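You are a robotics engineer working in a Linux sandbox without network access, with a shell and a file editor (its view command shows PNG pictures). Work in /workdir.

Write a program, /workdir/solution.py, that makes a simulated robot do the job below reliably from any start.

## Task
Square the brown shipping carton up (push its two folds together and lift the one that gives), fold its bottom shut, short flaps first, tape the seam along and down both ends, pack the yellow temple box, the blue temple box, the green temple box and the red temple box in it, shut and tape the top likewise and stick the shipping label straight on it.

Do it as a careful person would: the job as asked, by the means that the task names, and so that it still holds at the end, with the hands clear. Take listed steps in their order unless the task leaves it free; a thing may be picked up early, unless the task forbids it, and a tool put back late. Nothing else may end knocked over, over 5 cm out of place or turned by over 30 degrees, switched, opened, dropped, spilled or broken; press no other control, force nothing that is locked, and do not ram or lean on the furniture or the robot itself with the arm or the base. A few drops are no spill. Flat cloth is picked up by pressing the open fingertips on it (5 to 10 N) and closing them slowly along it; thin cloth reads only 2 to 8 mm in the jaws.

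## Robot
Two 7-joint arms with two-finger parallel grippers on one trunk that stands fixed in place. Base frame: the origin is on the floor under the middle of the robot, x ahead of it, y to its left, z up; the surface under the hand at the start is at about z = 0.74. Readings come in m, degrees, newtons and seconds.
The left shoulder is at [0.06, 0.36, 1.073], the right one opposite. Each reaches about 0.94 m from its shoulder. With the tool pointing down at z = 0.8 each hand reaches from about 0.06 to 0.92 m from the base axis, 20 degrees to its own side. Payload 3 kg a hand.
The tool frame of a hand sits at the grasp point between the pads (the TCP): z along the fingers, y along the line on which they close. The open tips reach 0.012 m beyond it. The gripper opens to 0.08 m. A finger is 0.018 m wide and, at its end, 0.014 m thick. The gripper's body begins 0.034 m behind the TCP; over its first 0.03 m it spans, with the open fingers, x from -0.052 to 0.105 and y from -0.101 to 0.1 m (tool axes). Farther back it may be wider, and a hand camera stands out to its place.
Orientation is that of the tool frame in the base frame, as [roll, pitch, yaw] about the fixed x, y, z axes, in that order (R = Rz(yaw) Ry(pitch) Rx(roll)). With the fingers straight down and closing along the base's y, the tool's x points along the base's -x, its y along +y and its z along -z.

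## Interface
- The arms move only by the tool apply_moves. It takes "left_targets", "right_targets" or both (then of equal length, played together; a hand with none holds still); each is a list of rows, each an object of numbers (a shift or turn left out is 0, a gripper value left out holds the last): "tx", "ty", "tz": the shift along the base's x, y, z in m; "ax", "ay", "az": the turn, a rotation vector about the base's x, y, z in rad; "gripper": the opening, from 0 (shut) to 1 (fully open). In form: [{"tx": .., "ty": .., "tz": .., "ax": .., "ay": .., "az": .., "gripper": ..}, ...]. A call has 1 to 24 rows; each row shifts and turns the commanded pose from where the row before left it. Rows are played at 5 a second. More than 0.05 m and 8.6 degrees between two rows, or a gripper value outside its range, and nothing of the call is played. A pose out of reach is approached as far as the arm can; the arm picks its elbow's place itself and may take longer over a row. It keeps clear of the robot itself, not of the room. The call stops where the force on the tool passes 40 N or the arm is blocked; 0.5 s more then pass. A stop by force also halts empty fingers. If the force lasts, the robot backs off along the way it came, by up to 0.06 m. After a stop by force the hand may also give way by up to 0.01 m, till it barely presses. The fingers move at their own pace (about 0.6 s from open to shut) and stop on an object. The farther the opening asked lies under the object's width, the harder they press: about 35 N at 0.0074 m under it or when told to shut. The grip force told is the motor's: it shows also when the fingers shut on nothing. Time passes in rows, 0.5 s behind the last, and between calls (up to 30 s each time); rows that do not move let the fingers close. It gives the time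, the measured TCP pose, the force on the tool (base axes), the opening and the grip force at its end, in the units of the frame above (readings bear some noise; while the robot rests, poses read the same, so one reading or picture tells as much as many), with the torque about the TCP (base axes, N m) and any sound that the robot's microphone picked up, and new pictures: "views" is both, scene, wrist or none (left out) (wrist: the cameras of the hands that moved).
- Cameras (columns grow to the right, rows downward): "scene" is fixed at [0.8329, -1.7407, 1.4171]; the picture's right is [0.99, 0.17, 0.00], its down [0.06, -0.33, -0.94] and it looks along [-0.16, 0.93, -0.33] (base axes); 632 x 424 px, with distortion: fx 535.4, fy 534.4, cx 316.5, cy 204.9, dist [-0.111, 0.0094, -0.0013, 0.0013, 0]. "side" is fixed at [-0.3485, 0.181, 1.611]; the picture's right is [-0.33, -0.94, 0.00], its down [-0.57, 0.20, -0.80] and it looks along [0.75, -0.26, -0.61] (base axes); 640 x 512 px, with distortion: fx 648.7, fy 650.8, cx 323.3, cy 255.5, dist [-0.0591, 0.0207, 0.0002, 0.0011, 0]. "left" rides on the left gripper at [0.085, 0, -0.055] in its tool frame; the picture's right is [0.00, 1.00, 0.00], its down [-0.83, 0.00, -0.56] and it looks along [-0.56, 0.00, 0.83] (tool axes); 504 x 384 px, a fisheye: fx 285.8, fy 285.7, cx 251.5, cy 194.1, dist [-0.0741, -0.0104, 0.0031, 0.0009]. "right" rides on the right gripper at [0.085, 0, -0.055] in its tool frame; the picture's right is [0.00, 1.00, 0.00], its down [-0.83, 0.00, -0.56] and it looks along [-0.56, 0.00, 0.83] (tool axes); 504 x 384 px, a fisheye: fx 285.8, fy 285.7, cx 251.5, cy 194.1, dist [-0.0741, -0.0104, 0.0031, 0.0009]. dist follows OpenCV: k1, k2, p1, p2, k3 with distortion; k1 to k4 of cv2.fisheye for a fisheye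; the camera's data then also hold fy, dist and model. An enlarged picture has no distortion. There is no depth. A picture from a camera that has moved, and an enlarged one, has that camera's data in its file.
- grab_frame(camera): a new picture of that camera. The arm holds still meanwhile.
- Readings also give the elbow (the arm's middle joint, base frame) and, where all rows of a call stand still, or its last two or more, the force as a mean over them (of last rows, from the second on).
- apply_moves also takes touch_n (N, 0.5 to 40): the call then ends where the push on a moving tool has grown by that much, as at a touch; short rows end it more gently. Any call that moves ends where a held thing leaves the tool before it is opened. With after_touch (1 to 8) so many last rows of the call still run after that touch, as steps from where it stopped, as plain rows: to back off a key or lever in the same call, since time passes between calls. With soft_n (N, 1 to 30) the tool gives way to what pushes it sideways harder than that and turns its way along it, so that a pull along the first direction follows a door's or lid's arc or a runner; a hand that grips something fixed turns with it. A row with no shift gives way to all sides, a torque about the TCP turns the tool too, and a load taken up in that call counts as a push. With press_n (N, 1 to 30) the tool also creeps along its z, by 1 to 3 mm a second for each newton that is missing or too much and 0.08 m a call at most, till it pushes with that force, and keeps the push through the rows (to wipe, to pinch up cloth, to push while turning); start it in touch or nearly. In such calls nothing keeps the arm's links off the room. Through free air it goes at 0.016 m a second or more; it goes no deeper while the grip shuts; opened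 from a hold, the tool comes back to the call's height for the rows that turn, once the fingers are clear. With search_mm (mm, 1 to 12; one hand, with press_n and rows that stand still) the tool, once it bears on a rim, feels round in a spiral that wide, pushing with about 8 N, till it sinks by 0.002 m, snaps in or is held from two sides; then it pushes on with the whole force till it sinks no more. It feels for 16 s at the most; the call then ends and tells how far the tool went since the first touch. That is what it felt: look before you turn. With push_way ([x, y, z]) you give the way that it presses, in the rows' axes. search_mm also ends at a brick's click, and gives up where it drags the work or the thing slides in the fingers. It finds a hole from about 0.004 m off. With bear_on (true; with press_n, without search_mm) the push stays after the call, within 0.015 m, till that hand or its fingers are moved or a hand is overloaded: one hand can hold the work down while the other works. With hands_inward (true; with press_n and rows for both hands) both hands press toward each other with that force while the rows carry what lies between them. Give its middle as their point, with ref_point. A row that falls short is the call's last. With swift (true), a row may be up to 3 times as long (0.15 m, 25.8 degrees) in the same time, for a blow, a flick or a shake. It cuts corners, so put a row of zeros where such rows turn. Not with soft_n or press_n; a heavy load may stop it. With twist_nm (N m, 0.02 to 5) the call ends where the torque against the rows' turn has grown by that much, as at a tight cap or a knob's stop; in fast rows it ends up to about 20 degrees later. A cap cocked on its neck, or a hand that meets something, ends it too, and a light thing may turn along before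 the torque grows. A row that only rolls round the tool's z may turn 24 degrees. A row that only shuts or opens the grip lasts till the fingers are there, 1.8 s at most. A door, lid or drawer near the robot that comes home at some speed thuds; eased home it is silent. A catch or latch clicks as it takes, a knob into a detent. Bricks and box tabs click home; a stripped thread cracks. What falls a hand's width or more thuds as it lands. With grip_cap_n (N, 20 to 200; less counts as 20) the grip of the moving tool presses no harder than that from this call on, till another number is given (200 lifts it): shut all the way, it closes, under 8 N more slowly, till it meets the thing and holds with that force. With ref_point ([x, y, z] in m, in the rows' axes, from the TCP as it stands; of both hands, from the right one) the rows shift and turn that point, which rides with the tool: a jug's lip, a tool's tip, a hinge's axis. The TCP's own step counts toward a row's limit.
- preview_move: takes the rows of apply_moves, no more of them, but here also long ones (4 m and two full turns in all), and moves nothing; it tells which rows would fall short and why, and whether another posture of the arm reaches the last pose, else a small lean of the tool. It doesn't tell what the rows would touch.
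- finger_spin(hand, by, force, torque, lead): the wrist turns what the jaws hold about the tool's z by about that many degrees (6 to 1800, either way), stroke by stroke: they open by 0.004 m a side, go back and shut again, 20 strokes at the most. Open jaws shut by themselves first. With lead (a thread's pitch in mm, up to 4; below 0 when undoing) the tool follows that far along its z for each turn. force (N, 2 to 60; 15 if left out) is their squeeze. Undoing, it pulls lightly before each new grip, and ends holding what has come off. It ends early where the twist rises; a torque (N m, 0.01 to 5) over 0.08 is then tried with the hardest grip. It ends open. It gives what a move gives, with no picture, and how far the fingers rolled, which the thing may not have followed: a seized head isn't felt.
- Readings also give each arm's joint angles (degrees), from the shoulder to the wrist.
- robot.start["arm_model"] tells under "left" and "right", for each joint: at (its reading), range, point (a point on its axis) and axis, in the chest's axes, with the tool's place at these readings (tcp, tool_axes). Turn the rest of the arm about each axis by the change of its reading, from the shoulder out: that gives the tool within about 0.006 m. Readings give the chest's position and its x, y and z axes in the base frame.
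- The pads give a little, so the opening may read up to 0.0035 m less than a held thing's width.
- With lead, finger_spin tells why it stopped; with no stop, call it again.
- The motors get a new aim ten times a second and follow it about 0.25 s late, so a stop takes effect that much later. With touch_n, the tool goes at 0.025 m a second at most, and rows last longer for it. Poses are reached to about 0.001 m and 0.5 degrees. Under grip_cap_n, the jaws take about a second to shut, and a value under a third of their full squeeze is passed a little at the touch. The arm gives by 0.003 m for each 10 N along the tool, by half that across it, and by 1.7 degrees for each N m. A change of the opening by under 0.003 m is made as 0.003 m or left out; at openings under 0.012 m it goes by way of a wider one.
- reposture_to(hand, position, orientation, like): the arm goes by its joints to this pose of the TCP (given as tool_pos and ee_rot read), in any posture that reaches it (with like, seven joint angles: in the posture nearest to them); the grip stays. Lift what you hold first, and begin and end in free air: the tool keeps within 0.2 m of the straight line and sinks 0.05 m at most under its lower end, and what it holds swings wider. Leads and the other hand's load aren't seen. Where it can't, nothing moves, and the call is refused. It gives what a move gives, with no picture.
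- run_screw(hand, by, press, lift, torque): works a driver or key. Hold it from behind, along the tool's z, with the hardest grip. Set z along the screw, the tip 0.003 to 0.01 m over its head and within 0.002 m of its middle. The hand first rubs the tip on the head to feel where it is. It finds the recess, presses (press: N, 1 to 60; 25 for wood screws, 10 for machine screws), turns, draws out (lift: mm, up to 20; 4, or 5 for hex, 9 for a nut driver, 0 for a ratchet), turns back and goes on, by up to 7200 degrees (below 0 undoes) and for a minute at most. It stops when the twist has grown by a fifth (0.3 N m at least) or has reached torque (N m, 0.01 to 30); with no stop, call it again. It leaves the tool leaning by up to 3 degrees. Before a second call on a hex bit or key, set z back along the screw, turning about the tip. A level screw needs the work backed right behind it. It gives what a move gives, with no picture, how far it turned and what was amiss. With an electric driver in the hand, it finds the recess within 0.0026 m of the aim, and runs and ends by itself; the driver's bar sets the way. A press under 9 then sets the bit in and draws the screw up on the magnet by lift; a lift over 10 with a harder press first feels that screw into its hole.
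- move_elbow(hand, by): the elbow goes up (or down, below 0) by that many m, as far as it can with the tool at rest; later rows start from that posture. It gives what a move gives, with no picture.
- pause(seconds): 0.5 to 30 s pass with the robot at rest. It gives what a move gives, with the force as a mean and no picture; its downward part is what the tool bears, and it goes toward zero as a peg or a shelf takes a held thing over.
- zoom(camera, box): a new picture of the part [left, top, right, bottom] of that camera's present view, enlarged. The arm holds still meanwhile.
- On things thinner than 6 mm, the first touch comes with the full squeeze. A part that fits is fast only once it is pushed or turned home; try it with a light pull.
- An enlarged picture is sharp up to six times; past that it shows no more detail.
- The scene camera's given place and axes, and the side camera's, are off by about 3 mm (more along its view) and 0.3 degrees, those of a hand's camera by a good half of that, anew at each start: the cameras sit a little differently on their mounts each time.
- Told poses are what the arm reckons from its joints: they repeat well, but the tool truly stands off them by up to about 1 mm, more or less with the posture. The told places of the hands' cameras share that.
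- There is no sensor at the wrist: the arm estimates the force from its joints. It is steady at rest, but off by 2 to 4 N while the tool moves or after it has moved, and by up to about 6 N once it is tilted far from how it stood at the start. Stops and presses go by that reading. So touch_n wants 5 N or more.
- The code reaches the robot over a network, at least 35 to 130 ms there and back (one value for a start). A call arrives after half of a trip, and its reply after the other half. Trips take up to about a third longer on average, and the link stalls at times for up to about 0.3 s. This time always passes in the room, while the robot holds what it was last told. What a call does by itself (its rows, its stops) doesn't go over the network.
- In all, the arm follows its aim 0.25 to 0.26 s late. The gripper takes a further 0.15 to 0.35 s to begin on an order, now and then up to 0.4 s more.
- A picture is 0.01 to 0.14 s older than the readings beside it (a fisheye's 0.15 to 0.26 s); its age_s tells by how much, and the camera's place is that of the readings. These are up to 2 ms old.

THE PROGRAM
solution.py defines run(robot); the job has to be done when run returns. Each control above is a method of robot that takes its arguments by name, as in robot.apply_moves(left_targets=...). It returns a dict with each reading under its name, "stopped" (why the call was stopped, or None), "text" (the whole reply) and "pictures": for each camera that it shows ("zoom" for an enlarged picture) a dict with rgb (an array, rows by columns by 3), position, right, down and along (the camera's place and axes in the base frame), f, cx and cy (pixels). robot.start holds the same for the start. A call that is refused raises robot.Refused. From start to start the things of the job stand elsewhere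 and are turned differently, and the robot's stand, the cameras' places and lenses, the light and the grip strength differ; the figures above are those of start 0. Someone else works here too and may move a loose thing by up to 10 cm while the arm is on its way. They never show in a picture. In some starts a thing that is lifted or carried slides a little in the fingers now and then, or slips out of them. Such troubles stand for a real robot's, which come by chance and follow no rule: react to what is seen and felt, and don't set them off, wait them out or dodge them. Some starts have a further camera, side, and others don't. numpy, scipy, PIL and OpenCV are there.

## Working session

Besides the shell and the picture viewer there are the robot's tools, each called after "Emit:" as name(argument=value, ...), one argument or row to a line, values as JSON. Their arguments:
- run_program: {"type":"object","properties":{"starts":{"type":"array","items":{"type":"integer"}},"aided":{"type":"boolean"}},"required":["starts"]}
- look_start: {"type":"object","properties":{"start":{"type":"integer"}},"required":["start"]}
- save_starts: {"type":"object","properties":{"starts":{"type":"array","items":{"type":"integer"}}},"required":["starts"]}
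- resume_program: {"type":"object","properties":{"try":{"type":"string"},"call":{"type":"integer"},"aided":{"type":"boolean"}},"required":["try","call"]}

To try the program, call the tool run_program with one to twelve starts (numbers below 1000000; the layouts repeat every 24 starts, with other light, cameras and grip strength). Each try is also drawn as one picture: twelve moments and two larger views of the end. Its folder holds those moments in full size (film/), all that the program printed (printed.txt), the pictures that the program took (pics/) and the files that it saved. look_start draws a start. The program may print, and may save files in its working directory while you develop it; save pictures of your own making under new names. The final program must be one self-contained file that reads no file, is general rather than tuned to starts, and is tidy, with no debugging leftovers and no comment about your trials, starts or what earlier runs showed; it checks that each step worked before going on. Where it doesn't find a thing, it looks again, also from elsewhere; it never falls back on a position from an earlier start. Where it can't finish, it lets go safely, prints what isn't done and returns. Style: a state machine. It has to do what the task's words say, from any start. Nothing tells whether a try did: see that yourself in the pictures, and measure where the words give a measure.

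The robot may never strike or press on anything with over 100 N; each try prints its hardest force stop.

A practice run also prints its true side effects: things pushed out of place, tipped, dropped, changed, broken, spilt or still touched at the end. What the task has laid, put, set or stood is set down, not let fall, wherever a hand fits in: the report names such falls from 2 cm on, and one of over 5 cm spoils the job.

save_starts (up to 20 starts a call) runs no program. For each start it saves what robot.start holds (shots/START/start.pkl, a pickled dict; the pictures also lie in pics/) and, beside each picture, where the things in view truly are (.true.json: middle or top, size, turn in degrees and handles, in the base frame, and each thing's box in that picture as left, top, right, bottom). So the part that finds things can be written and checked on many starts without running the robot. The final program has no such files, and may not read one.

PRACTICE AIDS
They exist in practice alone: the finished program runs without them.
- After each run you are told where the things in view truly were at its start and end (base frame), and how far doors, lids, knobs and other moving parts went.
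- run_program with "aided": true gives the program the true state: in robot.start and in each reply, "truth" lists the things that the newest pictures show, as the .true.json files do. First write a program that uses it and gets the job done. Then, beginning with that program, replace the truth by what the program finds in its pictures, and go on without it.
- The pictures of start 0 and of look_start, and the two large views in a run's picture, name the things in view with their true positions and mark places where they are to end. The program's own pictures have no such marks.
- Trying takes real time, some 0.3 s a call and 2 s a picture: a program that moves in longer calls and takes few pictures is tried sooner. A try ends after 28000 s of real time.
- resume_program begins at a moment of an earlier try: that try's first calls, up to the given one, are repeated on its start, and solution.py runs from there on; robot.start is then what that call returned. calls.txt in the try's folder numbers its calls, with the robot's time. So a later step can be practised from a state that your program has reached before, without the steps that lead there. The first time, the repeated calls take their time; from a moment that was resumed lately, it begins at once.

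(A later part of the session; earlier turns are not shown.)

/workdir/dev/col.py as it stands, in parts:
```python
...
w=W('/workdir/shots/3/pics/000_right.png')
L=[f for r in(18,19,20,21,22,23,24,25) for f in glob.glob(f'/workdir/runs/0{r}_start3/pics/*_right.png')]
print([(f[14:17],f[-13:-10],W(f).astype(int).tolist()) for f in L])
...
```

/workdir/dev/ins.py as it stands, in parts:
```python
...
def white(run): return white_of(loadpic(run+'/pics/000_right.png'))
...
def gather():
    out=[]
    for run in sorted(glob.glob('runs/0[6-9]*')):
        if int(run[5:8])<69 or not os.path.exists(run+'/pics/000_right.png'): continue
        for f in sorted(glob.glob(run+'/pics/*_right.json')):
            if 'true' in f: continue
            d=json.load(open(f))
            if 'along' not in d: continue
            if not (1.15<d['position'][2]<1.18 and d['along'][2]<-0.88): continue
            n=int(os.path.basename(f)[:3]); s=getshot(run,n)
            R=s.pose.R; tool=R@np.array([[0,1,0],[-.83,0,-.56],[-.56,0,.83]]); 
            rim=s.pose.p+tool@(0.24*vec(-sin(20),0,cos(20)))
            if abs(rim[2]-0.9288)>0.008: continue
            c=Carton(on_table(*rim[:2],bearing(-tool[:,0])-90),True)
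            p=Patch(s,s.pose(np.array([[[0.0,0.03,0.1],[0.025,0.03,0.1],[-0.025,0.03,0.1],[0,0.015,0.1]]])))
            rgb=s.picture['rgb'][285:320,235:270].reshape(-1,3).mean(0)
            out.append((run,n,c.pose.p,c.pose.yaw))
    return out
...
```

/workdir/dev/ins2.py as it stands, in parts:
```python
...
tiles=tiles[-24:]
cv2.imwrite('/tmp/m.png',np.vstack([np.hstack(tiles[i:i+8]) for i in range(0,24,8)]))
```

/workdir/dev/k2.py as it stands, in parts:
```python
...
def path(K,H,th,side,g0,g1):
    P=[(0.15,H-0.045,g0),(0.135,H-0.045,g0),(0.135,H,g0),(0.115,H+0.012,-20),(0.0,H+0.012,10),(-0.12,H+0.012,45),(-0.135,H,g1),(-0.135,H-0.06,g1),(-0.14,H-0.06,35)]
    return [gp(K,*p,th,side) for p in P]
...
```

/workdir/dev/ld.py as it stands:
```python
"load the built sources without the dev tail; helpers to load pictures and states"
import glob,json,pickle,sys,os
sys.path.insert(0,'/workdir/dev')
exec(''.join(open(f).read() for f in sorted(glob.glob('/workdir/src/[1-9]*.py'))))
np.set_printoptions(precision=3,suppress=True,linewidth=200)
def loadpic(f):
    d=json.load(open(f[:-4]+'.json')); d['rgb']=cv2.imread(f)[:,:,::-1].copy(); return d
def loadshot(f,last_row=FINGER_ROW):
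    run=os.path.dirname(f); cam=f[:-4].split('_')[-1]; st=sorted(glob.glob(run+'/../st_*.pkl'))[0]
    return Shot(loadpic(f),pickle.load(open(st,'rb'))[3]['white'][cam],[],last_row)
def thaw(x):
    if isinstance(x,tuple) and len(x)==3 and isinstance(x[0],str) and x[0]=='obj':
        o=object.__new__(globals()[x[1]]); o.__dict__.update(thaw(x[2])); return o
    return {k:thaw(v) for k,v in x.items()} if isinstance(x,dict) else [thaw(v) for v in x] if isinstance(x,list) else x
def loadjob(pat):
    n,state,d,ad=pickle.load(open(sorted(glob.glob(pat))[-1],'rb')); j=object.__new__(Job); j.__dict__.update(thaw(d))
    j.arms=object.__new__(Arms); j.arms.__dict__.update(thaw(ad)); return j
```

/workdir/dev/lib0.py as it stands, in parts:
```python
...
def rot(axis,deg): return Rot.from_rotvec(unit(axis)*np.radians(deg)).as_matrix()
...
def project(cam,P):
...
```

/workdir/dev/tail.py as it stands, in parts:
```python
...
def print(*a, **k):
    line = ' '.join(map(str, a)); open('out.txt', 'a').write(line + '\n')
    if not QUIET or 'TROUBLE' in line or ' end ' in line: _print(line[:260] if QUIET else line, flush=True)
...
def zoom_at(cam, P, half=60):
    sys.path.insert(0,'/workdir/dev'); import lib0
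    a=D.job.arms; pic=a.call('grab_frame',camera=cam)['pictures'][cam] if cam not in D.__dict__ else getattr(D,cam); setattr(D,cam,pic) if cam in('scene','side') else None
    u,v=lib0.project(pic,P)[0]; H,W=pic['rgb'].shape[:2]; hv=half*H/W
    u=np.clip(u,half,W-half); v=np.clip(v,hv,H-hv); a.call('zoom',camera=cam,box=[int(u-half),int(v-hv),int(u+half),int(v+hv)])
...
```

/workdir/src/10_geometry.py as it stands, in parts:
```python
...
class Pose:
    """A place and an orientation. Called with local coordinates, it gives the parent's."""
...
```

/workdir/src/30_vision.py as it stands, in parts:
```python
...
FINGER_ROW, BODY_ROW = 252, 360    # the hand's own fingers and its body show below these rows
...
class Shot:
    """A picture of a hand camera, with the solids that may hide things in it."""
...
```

View /workdir/runs/094_start30/film.png

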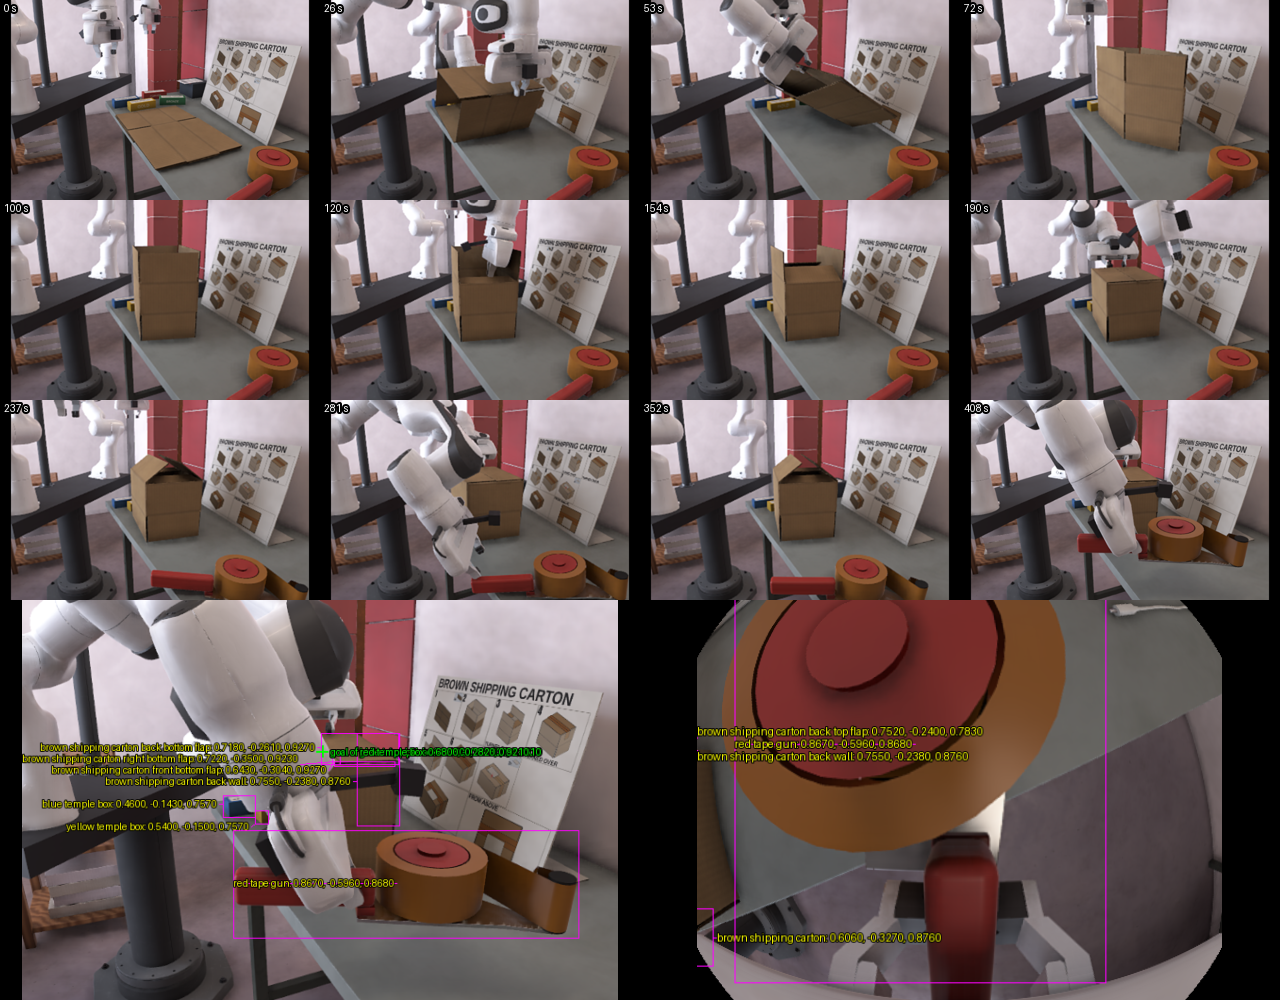

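```bash
cd /workdir; cat > /tmp/a5.py <<'E'
import sys; sys.path.insert(0,'/workdir/dev')
from ins import *
import lib0
run=sys.argv[1]; ims=[]
T=Pose((0,0,.74),rot(Z,-45))
for f in sorted(glob.glob(run+'/pics/*_right.png')):
    d=loadpic(f)
    if 'position' in d and d['position'][1]<-0.45 and d['position'][0]>0.6 and d['position'][2]>1.0:
        s=Shot(d,white(run),[],FINGER_ROW)
        u,v=np.meshgrid(np.arange(0.85,1.40,0.001),np.arange(0.62,0.08,-0.001))
        P=T(np.dstack([u,v,np.full_like(u,0.004)]).reshape(-1,3))
        px=lib0.project(d,P).reshape(u.shape+(2,)).astype(np.float32)
        im=cv2.remap(d['rgb'][:,:,::-1].copy(),px[...,0],px[...,1],cv2.INTER_LINEAR)
        for k in np.arange(0.9,1.4,0.1): cv2.line(im,(int((k-.85)*1000),0),(int((k-.85)*1000),540),(255,255,0),1); cv2.putText(im,f'{k:.1f}',(int((k-.85)*1000),530),0,0.4,(0,255,255))
        for k in np.arange(0.1,0.61,0.1): cv2.line(im,(0,int((.62-k)*1000)),(550,int((.62-k)*1000)),(255,255,0),1); cv2.putText(im,f'{k:.1f}',(2,int((.62-k)*1000)),0,0.4,(0,255,255))
        cv2.putText(im,os.path.basename(f),(30,20),0,0.6,(0,255,255),2); ims.append(im)
print(len(ims)); cv2.imwrite('/tmp/m.png',np.hstack(ims[:3]))
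E
python3 /tmp/a5.py runs/094_start30; sed -n 86,95p runs/094_start30/log.txt | cut -c1-260;  sed -n 119,126p runs/094_start30/log.txt | cut -c1-260
```

```text
3
86 grab_frame t=None     | Kb90 Kt5 Fb90 Lb90 Lw88 Rb90  cart[-3 -1] -1.1
87 apply_moves t=191.4 r[876 -508 1020] F[-1 2 4] w79.9 q[-10 46 -1 62 3 51 -7]    | Kb90 Kt5 Fb90 Lb90 Lw88 Rb90  cart[-3 -1] -1.1
88 reposture_to t=194.4 r[902 -599 932] F[-3 -2 -2] w79.9 q[-16 58 -6 63 97 38 74]    | Kb90 Kt5 Fb90 Lb90 Lw88 Rb90  cart[-3 -1] -1.1
89 apply_moves t=197.0 r[922 -604 810] F[-0 0 1] w79.9 q[-17 86 -6 32 94 37 80]    | Kb90 Kt5 Fb90 Lb90 Lw88 Rb90  cart[-3 -1] -1.1
90 apply_moves t=200.3 r[919 -604 791] F[-2 -1 1] w79.9 q[-18 91 -1 25 88 35 81]  stopped in row 12 (right hand): the force on the tool changed by as much as was asked; the commanded pose now lies on the row's line, as far along as the tool got  | Kb86 Kt5 Fb8
91 apply_moves t=205.2 r[753 -564 791] F[-1 1 -0] w79.9 q[-32 50 12 98 117 40 32]    | Kb86 Fb87 Lb90 Lw88 Rb90  cart[-3 -3] -1.1
92 apply_moves t=208.2 r[752 -564 941] F[-2 0 -1] w79.9 q[-33 31 13 106 109 35 47]    | Kb86 Kt3 Fb87 Lb90 Lw88 Rb90  cart[-3 -3] -1.1
93 reposture_to t=211.5 r[500 -500 1120] F[0 1 -1] w79.9 q[-20 -17 2 129 1 68 -38]    | Kb86 Kt3 Fb87 Lb90 Lw88 Rb90  cart[-3 -3] -1.1
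94 apply_moves t=214.1 r[634 -369 1134] F[-0 -1 1] w79.9 q[-10 -5 5 120 18 51 -52]    | Kb86 Kt3 Fb87 Lb90 Lw88 Rb90  cart[-3 -3] -1.1
95 grab_frame t=None     | Kb86 Kt3 Fb87 Lb90 Lw88 Rb90  cart[-3 -3] -1.1
119 grab_frame t=None     | Kb90 Kt4 Fb90 Lb90 Lw88 Rb90  cart[-3 -2] -0.7
120 apply_moves t=272.4 r[876 -503 1022] F[-0 2 0] w79.5 q[-8 46 -3 63 6 51 -8]    | Kb90 Kt4 Fb90 Lb90 Lw88 Rb90  cart[-3 -2] -0.7
121 reposture_to t=275.6 r[772 -569 932] F[-2 1 0] w79.5 q[21 46 -49 96 83 47 97]    | Kb90 Kt4 Fb90 Lb90 Lw88 Rb90  cart[-3 -2] -0.7
122 apply_moves t=278.0 r[772 -569 811] F[-2 -1 2] w79.5 q[15 57 -40 91 95 43 88]    | Kb90 Kt4 Fb90 Lb90 Lw88 Rb90  cart[-3 -2] -0.7
123 apply_moves t=281.1 r[772 -570 786] F[-2 -1 7] w79.5 q[14 60 -39 90 96 41 86]    | Kb90 Fb90 Lb90 Lw88 Rb90  cart[-3 -2] -0.7
124 apply_moves t=283.7 r[746 -604 785] F[-2 -0 4] w79.5 q[12 58 -40 93 99 42 83]    | Kb90 Fb90 Lb90 Lw88 Rb90  cart[-3 -2] -0.7
125 apply_moves t=286.5 r[747 -605 934] F[-1 -1 1] w79.5 q[20 44 -50 99 84 47 96]    | Kb90 Kt4 Fb90 Lb90 Lw88 Rb90  cart[-3 -2] -0.7
126 reposture_to t=290.4 r[500 -500 1120] F[-1 1 -1] w79.5 q[-17 -17 -1 130 -0 67 -38]    | Kb90 Kt4 Fb90 Lb90 Lw88 Rb90  cart[-3 -2] -0.7
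```

View /tmp/m.png

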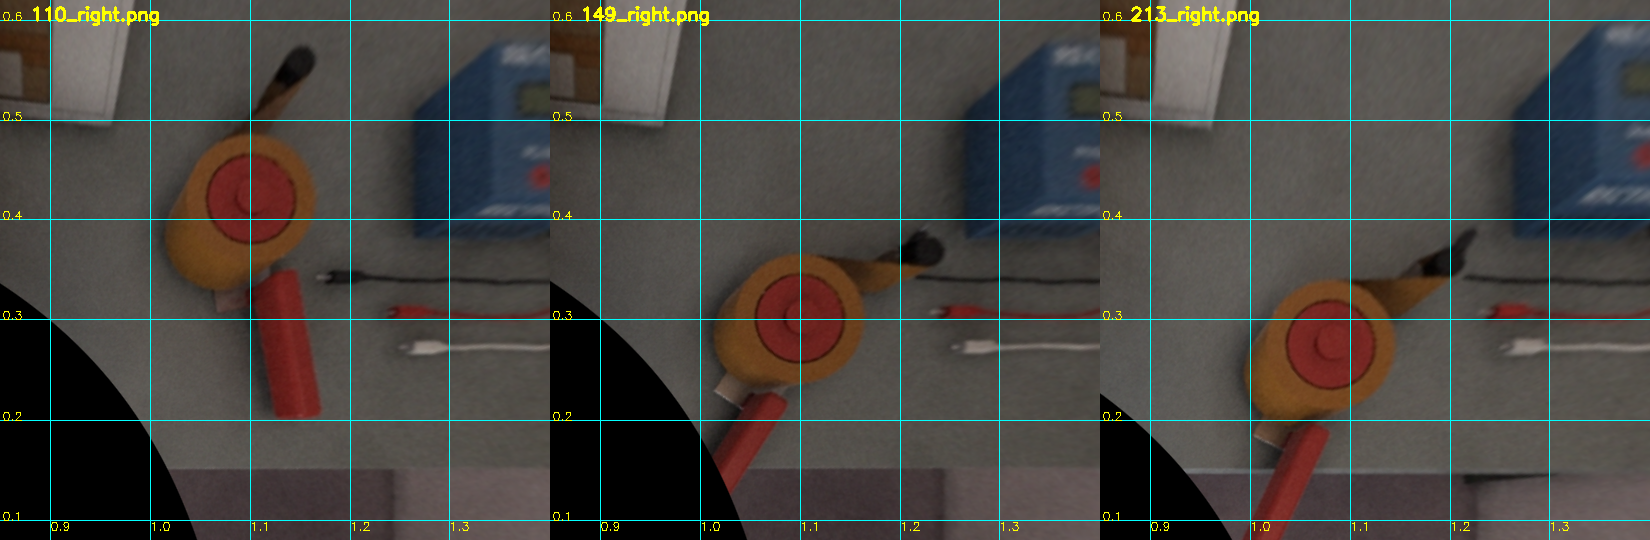

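```bash
cd /workdir; ls; wc -l src/*; cat build.sh; ls runs | tail -30
```

```text
__pycache__
build.sh
dev
hist
pics
runs
shots
solution.py
src
start0
   134 src/10_geometry.py
   190 src/20_models.py
   315 src/30_vision.py
   117 src/40_arms.py
   351 src/50_job.py
   376 src/60_tape.py
   325 src/70_pack.py
   105 src/80_label.py
   105 src/90_run.py
  2018 total
#!/bin/bash
# build.sh [resume_try call] ; env STOP, START ; FINAL=1 for the clean file
cd /workdir; cat src/[1-9]*.py > solution.py
if [ -z "$FINAL" ]; then
  cat dev/tail.py >> solution.py
  R=""; if [ -n "$1" ]; then R=$(ls /workdir/runs/$1*/st_$(printf %03d $2)_*.pkl | tail -1); fi
  echo "RESUME='$R'; STOP='$STOP'; START='$START'; QUIET=bool('$Q')" >> solution.py; echo "resume=$R"
  [ -f dev/exp.py ] && cat dev/exp.py >> solution.py
fi
python3 -m py_compile solution.py && wc -l solution.py
087_start128
088_start128
089_start144
089_start145
089_start152
089_start154
089_start155
089_start156
089_start159
089_start160
089_start161
089_start162
089_start164
089_start166
090_start144
091_start144
092_start168
092_start169
092_start170
092_start171
092_start172
092_start173
092_start175
092_start176
092_start177
092_start178
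092_start179
092_start180
093_start6
094_start30
```

```bash
cd /workdir; cat src/60_tape.py
```

```text
    # ---- taping

    def see_gun(self):
        """Find the lying tape gun, from further places if need be."""
        for yaw, pitch, distance in ((-5, 20, 0.36), (20, 15, 0.42), (-25, 25, 0.46)):
            view = looking_at(self.gun(GUN_MIDDLE), distance, aim(yaw, pitch))
            self.arms.fly(right=within_reach("right", view), jaws={"right": STROKE}, rest=1)
            found = find_gun(self.arms.shot("right"), self.gun(GUN_MIDDLE), 0.35)
            if found:
                self.gun = found
                return found
        raise Trouble("the tape gun can't be seen")

    def has_room(self, hands, guns):
        """Whether the right arm reaches these poses, and it and the gun stay off the carton and the leaflet."""
        fixed = [*self.carton.boards(), self.leaflet()]

        def arm_fits(pose):
            forearm = np.linspace(pose(0, 0, -0.2), SHOULDER["right"], 20)
            return (slack("right", pose) > -0.017 and clearance(forearm, fixed) > 0.065
                    and clearance(pose(hand_skin(STROKE)), fixed) > 0.008)

        def gun_room(gun):
            points = np.vstack(gun_shapes(gun) + [gun(ROLLER)])
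            return min(clearance(points, fixed[:-1]) - 0.015, clearance(points, fixed[-1:]) + 0.02,
                       self.table.local(gun(GUN_PIVOT))[1] - 0.07, 0)

        return all(map(arm_fits, hands)) and min(map(gun_room, guns)) > gun_room(guns[0]) - 0.002

    def swing_gun(self, angle):
        """Turn the lying gun about its roll, with one finger at the end of its handle: the far
        finger of the open hand pulls (angle below 0), the shut fingers push. False if there is no room."""
        arms, gun, pull = self.arms, self.gun, angle < 0

        def touching(turn, yaw, gap=0.0):
            place = swung(gun, turn)(-0.046, (0.013 + gap) * np.sign(angle), 0.004)
            return Pose(place + rot(Z, yaw) @ Y * (STROKE / 2 if pull else FINGER), aim(yaw, 40))

        yaws, turns = gun.yaw + max(angle, 0) - np.arange(20, 41, 4), np.linspace(0, angle, 6)
        yaw = next((y for y in yaws if slack("right", touching(max(angle, 0), y, 0.007)) > 0.006), yaws[-1])
        start, end = touching(0, yaw, 0.007 if pull else 0.012), touching(angle, yaw, 0.008)
        if not self.has_room([start, touching(angle, yaw)], [swung(gun, turn) for turn in turns]):
            return False
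        arms.fly(right=within_reach("right", start.moved(Z * 0.07)), jaws={"right": STROKE * pull}, rest=2)
        arms.move(right=start, step=0.015)
        arms.move(right=[touching(turn, yaw) for turn in turns], step=0.012)
        arms.fly(right=[end, end.moved(Z * 0.07 - rot(Z, yaw) @ X * 0.02)], step=0.02)
        return True

    def way_of_towing(self, spot, guns):
        """The hand's poses with a fingertip on a spot of the gun in these poses; None if there is no room."""
        ways = ([towing(gun(spot), pitch) for gun in guns] for pitch in (35, 45, 55, 67))
        return next((way for way in ways if self.has_room(way, guns)), None)

    def way_by_handle(self, gun):
        """A way that turns the gun's handle toward the robot and, once it points there, draws it into reach."""
        turn = wrap(bearing(gun(GUN_PIVOT) - SHOULDER["right"]) + 29 - gun.yaw)
        for most, x in itertools.product((90, 50), (-0.052, -0.025, 0.005)):
            guns = [swung(gun, angle) for angle in np.linspace(0, np.clip(turn, -most, most), 7)]
            if abs(turn) < most:
                guns.append(guns[-1].at(1.3 * min(slack("right", guns[-1] @ GUN_GRIP) - 0.015, 0), 0, 0))
            if way := self.way_of_towing(vec(x, 0, 0.016), guns):
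                return way
        return None

    def way_by_roll(self, shift):
        """A way that shifts the gun by the near rim of its roll."""
        hub = self.gun(GUN_HUB)
        rim = self.gun.local(hub + 0.042 * unit((SHOULDER["right"] - hub) * (1, 1, 0)))
        return self.way_of_towing(rim, [self.gun.moved(shift * share) for share in np.linspace(0, 1, 4)])

    def tow_gun(self, way):
        """Press the fingertip on the lying gun and lead it along a way."""
        arms = self.arms
        arms.grip(right=STROKE)
        arms.reposture("right", within_reach("right", way[0].moved(Z * 0.13), 0.03), TAKING_GUN)
        arms.fly(right=[way[0].moved(Z * 0.04), way[0].moved(Z * 0.008)], step=0.015)
        arms.move(right=way[0].moved(-Z * 0.018), step=0.002, touch_n=7, leeway=0.01)
        way = [pose.moved(Z * (arms.target["right"].p[2] - pose.p[2])) for pose in way]
        arms.move(right=way[1:], step=0.01, leeway=0.01)
        arms.fly(right=[way[-1].moved(Z * 0.035), within_reach("right", way[-1].moved(Z * 0.15), 0.03)], step=0.015)

    def shift_gun(self):
        """Swing the gun's handle into reach. A gun that lies too far off or too askew for that is
        towed: by its handle, else by its roll to where the handle can be got at."""
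        gun = self.gun
        angle = max((side * angle for angle in range(6, 46, 2) for side in (-1, 1)),
                    key=lambda angle: ease_of_taking(swung(gun, angle)))
        if ease_of_taking(swung(gun, angle)) > 0.003 and self.swing_gun(angle):
            self.see_gun()
            return "take_gun"
        shifts = [rot(Z, course) @ X * length for length in (0.04, 0.08, 0.12, 0.16, 0.2) for course in range(0, 360, 20)]
        ways = itertools.chain([self.way_by_handle(gun)],
                               (self.way_by_roll(shift) for shift in shifts if self.way_by_handle(gun.moved(shift))))
        way = next(filter(None, ways), None)
        require(way, "the tape gun is out of reach")
        self.tow_gun(way)
        return "look_again_for_gun"

    def find_gun_home(self):
        """Where someone has moved the gun to, it belongs from now on."""
        last = self.gun
        if np.linalg.norm(self.see_gun()(GUN_MIDDLE) - last(GUN_MIDDLE)) > 0.02 or self.gun_place is None:
            self.gun_home, self.gun_place = self.gun, None
        return "take_gun"

    def take_gun(self):
        """Grip the gun behind its roll and lift it."""
        arms = self.arms
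        if ease_of_taking(self.gun) < 0.003:
            return "shift_gun"
        arms.reposture("right", (self.gun @ GUN_GRIP).moved(Z * 0.09), TAKING_GUN)
        require(arms.joints("right")[4] > 0, "the right wrist is turned the wrong way")
        gun = find_gun(arms.shot("right", BODY_ROW), self.gun(GUN_MIDDLE), 0.25)
        if gun is None or np.linalg.norm(gun.p - self.gun.p) > 0.015:
            return "find_gun_home"
        self.gun, self.gun_place, grip = gun, self.gun_place or gun, gun @ GUN_GRIP
        arms.move(right=[grip.moved(Z * 0.03), grip], jaws={"right": 0.05}, step=0.015)
        arms.grip(right=0)
        self.grip = GUN_GRIP
        arms.move(right=[grip.moved(Z * 0.02), grip.moved(Z * 0.1 - gun.R[:, 0] * 0.02)], step=0.015, rest=1)
        self.see_gun_in_hand()
        return "lay_gun_down" if self.taped else "bring_gun"

    def holds_gun(self):
        return self.grip is not None and 0.018 < self.arms.opening("right") < 0.032

    def see_gun_in_hand(self):
        """Measure how the gun sits in the jaws: it may slide and tilt between the pads. Shading
        feigns a small tilt, so only a large one is believed."""
        require(self.holds_gun(), "the tape gun is not in the jaws")
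        shot = self.arms.shot("right", BODY_ROW)
        shot.hiding.clear()
        ideal, pads = self.arms.pose("right") @ GUN_GRIP.inverse(), GUN_GRIP.p

        def seat(q):
            return ideal.at(*(pads + q[:3]), rot(Y, q[3]) @ rot(Z, q[4]), pads)

        view = View(shot, ideal(0.095, 0.015, 0.02), 0.07)
        found, score = fit([(view, view.evidence("red"))], lambda q: gun_red_shapes(seat(q)), np.zeros(5),
                           (0.007, 0.001, 0.003, 3, 1), pull=vec(0, 30, 30, 0, 30), rounds=30)
        require(score > 0.2, "the tape gun sits badly in the jaws")
        tilted = abs(found[3]) > 3.6
        self.grip = seat(found * (1, 0, tilted, tilted, 0)).inverse() @ self.arms.pose("right")

    def rolling(self, x, z, swing):
        """The right hand's pose for the gun's roller at x, z in the plane of the seam, with the
        gun's head swung to the right from straight down and the roller's axis along the end walls."""
        R = np.column_stack([vec(sin(swing), 0, -cos(swing)), vec(cos(swing), 0, sin(swing)), -Y])
        return self.carton.pose.at(x, 0, z, rot(Z, self.carton.shear - 90) @ R, ROLLER) @ self.grip

    def carrying_gun(self):
        """Poses and postures from the gun's place to the carton's right end; the elbow swings over."""
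        at = self.carton.pose.at
        return [(at(0.27, -0.04, 0.28, rot(Z, 100) @ GUN_GRIP.R), (30, 35, -55, 95, 70, 55, 95)),
                (at(0.24, -0.08, 0.33, rot(Z, 125) @ GUN_GRIP.R), (-15, 10, 0, 105, 35, 55, 85)),
                (at(0.24, -0.08, 0.33, rot(Z, 160) @ GUN_GRIP.R), (-65, 30, 60, 100, 0, 80, 70)),
                (self.rolling(0.16, 0.25, -60), (-80, 55, 80, 100, 25, 42, -30))]

    def carry_gun(self, pose, like):
        self.arms.reposture("right", pose, like)
        require(self.holds_gun(), "the tape gun has left the jaws")

    def bring_gun(self):
        for pose, like in self.carrying_gun():
            self.carry_gun(pose, like)
        return "tape_right_end"

    def on_seam(self, station, lift=0.0):
        """The hand's pose at a station of the tape's way: its length from the middle of the seam
        (to the right), how far the board there faces right from up, and the gun's swing."""
        length, facing, swing = station
        out = ROLLER_RADIUS + lift
        return self.rolling(np.clip(length, -END, END) + out * sin(facing),
                            self.carton.top - max(abs(length) - END, 0) + out * cos(facing), swing)

    def held_back(self, station):
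        """How far the roller stands off its aim, outward from the board."""
        arms, roller = self.arms, self.grip.local(ROLLER)
        outward = self.carton.pose.R @ vec(sin(station[1]), 0, cos(station[1]))
        return (arms.pose("right")(roller) - arms.target["right"](roller)) @ outward

    def bear_on(self, station):
        """Set the roller's aim so deep that the board holds the roller back by its bite."""
        for _ in range(8):
            missing = self.bite + self.idle - self.held_back(station)
            pried = self.arms.opening("right") - 0.0227      # a weak grip gives way before the arm does
            if pried > 0:
                missing = min(missing, -0.002 * (pried > 0.0008))
            if abs(missing) < 0.0009:
                return
            self.depth += np.clip(missing, -0.004, 0.0028)
            self.arms.move(right=self.on_seam(station, -self.depth), step=0.002)
        raise Trouble("the roller finds no firm board")

    def set_roller(self, station, cant=0):
        """From just off the board, look how the gun sits and set the roller down, canted so far."""
        self.arms.move(right=self.on_seam(station, 0.007), step=0.01, rest=1)
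        self.see_gun_in_hand()
        self.grip = Pose().at(*ROLLER, rot(Y, cant), ROLLER) @ self.grip
        self.depth, self.idle, self.since_rip = 0.0, max(self.held_back(station), 0), [station]
        self.arms.move(right=[self.on_seam(station, 0.006), self.on_seam(station)], step=0.003)

    def lay_tape(self, *stations):
        """Roll on through the stations. The roll rips for each 2 cm that it pays out; where the
        tape snaps or stays silent, the roller starts again, otherwise canted, where it last ripped."""
        arms, ahead, cants = self.arms, [], [2, -2, 4, -4]
        for a, b in zip((self.since_rip[-1], *stations), stations):
            ahead += list(np.linspace(a, b, int(abs(b[0] - a[0]) / 0.017) + 2)[1:])
        while ahead:
            passed = self.since_rip
            self.bear_on(passed[-1])
            passed.append(ahead.pop(0))
            arms.move(right=self.on_seam(passed[-1], -self.depth), step=0.004, turn=4)
            heard = arms.listen()
            if ("snap" in heard and len(passed) > 2) or (abs(passed[-1][0] - passed[0][0]) > 0.04 and "rip" not in heard):
                require(cants, "the tape does not stick")
                arms.move(right=[self.on_seam(station, 0.007) for station in passed[::-1]], step=0.01)
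                self.set_roller(passed[0], cants.pop(0))
                ahead = passed[1:] + ahead
            elif "rip" in heard:
                self.since_rip = passed[-1:]

    def tape_right_end(self):
        """Start the strip low on the right wall and roll it up over the edge."""
        arms, first, last = self.arms, (END + 0.048, 90, -55), (END - 0.004, 0, -52)
        arms.move(right=[self.on_seam((END, 90, -60), 0.025), self.on_seam(first, 0.02)], step=0.02)
        self.bite = ROLLER_BITE
        self.set_roller(first)
        self.lay_tape((END + 0.03, 90, -64), (END + 0.002, 90, -64))
        arms.move(right=self.on_seam((END, 65, -62), -0.6 * self.depth - 0.001), step=0.003)
        self.depth, self.idle, self.since_rip = 0.0025, 0.0, [last]
        arms.move(right=[self.on_seam(station, -self.depth) for station in ((END, 35, -58), last)], step=0.003)
        return "tape_seam"

    def tape_seam(self):
        """Roll on to the left edge; the left hand lets go of the seam on the way."""
        arms = self.arms
        self.lay_tape((0.1, 0, -38))
        for station in ((0.075, 0, -27), (0.06, 0, -20), (0.045, 0, -12), (0.03, 0, -5), (0.015, 0, -3)):
            self.lay_tape(station)
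            for _ in range(5):      # with the elbow low, the wrist turns over instead of bending back
                turned, bent = arms.joints("right")[4:6]
                if ((turned > -70 and station[0] > 0.04) or bent < 9) and arms.now["right_elbow"][2] > 1.14:
                    arms.call("move_elbow", hand="right", by=-0.035)
        self.lay_tape((-0.01, 0, 0))
        require(arms.joints("right")[5] > -15, "the right wrist bends the wrong way")
        waiting = self.steadying(0.28, -0.12)
        arms.move(left=arms.target["left"].moved(Z * 0.04 - self.carton.pose.R[:, 0] * 0.02), step=0.015)
        arms.fly(left=waiting, jaws={"left": 0})
        arms.reposture("left", waiting, (35, 15, -5, 85, 35, 75, -155))
        self.lay_tape((0.01 - END, 0, 12))
        return "tape_left_end"

    def steadying(self, height, shift=0.0):
        """The left hand's shut fingers on the far flap, with the arm over the tape gun."""
        return self.carton.pose.at(shift - 0.053, 0.062, self.carton.top + height, aim(-50, 30) @ rot(Z, 70), TIP)

    def tape_left_end(self):
        """Steady the carton, roll the strip down the left wall and tear it off."""
        arms = self.arms
        swing, tail, self.bite = (79, 0.05, 0.0039) if self.carton.upright else (82, 0.062, 0.0034)
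        first, low, last = [(-END - down, -90, swing) for down in (0.005, tail - 0.007, tail)]
        arms.move(right=[self.on_seam((0.01 - END, 0, s), 0.009) for s in np.linspace(12, swing, 5)], step=0.02)
        arms.move(left=[self.steadying(0.07), self.steadying(0.012)], step=0.025)
        arms.move(left=self.steadying(-0.0065), step=0.004)
        arms.move(right=[self.on_seam((-END, facing, swing), 0.008) for facing in (-30, -60, -90)], step=0.006)
        self.set_roller(first)
        self.lay_tape(low)
        arms.move(right=self.on_seam(last, -self.depth), step=0.004, rest=1)
        arms.move(right=self.on_seam(last, 0.02), step=0.01)
        arms.move(left=self.steadying(0.04), step=0.015)
        arms.fly(left=self.steadying(0.28, -0.12))
        arms.move(right=[self.rolling(-0.17, self.carton.top + 0.01, 65), self.rolling(-0.16, self.carton.top + 0.09, 35)], step=0.02)
        require("snap" in arms.listen(), "the tape did not tear off")
        self.taped = True
        return "return_gun"

    def return_gun(self):
        """Carry the gun back from over the carton; the wrist turns back on the way."""
        arms, way = self.arms, self.carrying_gun()[::-1]
        if arms.joints("right")[4] < -50:
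            arms.move(right=[self.rolling(0, self.carton.top + 0.08, 10), self.rolling(0.15, 0.25, 2)], step=0.03)
            way.insert(0, (self.rolling(0.16, 0.25, -25), (-82, 62, 88, 110, -15, 22, -30)))
        start = min(range(len(way)), key=lambda i: np.abs(np.subtract(way[i][1], arms.joints("right"))).sum())
        for pose, like in way[start:]:
            self.carry_gun(pose, like)
        return "lay_gun_down"

    def lay_gun_down(self):
        """Lay the gun down where it was taken; if the seam is not taped yet, it is taken anew."""
        arms = self.arms
        self.see_gun_in_hand()
        down = self.gun_place @ self.grip
        self.carry_gun(down.moved(Z * 0.09), TAKING_GUN)
        arms.move(right=down.moved(Z * 0.02), step=0.015)
        arms.move(right=down, step=0.005, touch_n=12)
        arms.grip(right=0.05)
        self.gun, self.grip = self.gun_place, None
        arms.fly(right=down.moved(Z * 0.1))
        return "check_tape" if self.taped else "look_again_for_gun"

    def check_tape(self):
        """Look at the strip from both ends. One with gaps gets another over it."""
        arms, carton = self.arms, self.carton
        self.park("right")
        arms.fly(left=PARKED["left"])
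        arms.fly(right=looking_at(carton.pose(END, 0, carton.top), 0.36, aim(carton.pose.yaw + 160, 20)),
                 left=looking_at(carton.pose(0, 0, carton.top), 0.46, aim(self.table.yaw, 25)), rest=1)
        shots, self.strips = [arms.shot(hand) for hand in SHOULDER], self.strips + 1
        if bare_length(shots, self.see_carton(shots, flaps=SHUT)) < 0.015:
            self.done("tape its top" if carton.upright else "tape its bottom")
        elif self.strips < 3:
            self.taped = False
            return "look_again_for_gun"
        return "tidy_gun" if carton.upright else "turn_over"

    def tidy_gun(self):
        """Swing the gun's handle back to how it lay, and push a gun that was towed back to its place."""
        home = self.gun_home
        for _ in range(4):
            angle = wrap(home.yaw - self.see_gun().yaw)
            shift = home(GUN_MIDDLE) - self.gun(GUN_MIDDLE)
            if abs(angle) > 12 and self.swing_gun(np.clip(angle - 4 * np.sign(angle), -35, 35)):
                continue
            way = next(filter(None, (self.way_by_roll(shift * share) for share in (0.9, 0.75, 0.6))), None)
            if np.linalg.norm(shift) < 0.035 or way is None:
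                break
            self.tow_gun(way)
            self.park("right")
        require(abs(angle) < 28 and np.linalg.norm(shift) < 0.045, "the tape gun is not back in its place")
        self.done("put the tape gun back")
        return "take_label"

    def recover_taping(self):
        """Take the roller off the carton. A gun that is still held is laid down and taken anew."""
        arms, carton = self.arms, self.carton
        arms.settle("left", "right")
        if not self.holds_seam() and arms.pose("left").p[2] < carton.top + TABLE_Z + 0.2:
            arms.move(left=arms.target["left"].moved(Z * 0.04), step=0.015)
            arms.fly(left=self.steadying(0.28, -0.12))
        gun = arms.pose("right") @ (self.grip or GUN_GRIP).inverse()
        x, _, z = carton.pose.local(gun(ROLLER))
        aside = carton.pose.R[:, 0] * np.sign(x) * 0.015 * (z < carton.top)
        if self.holds_gun() and gun.R[2, 2] > 0.7 and gun.p[2] < TABLE_Z + 0.2:
            arms.fly(right=arms.target["right"].moved(Z * 0.03), step=0.015)
            return "lay_gun_down"
        arms.fly(right=[arms.target["right"].moved(aside + Z * rise) for rise in (0, max(carton.top + 0.06 - z, 0))], step=0.02)
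        if self.holds_gun():
            return "return_gun"
        if self.grip:
            self.gun, self.grip = on_table(*gun(GUN_MIDDLE)[:2], self.gun.yaw, GUN_HEIGHT).at(*-GUN_MIDDLE), None
        self.searches += self.taped and carton.upright      # once the top is taped, the job can go on without the gun
        return "look_again_for_gun" if self.searches < 4 else "check_tape"

    def look_again_for_gun(self):
        """After a mishap, measure the carton and the gun anew, and hold an untaped seam shut again."""
        arms = self.arms
        self.park("right")
        if self.taped:
            self.park("left")
            self.see_carton(spread=0.02, flaps=SHUT)
        elif self.holds_seam():
            if not self.looks_shut() or self.misplaced():
                return "recover_folding"
        else:
            self.park("left")
            if min(self.see_carton(spread=0.02, flaps=(8, 0, 8, 0), doubt=True).flaps) < 78 or self.misplaced():
                return "recover_folding"
            self.carton.flaps[:] = 90
            arms.fly(left=self.carton.pose.at(-0.2, 0, self.carton.crease + 0.15, aim(0, 45)), jaws={"left": 0.048})
            arms.move(left=self.holding_seam(0.03), step=0.025)
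            arms.move(left=self.holding_seam(-0.008), step=0.007)
        self.see_gun()
        return "take_gun"
```

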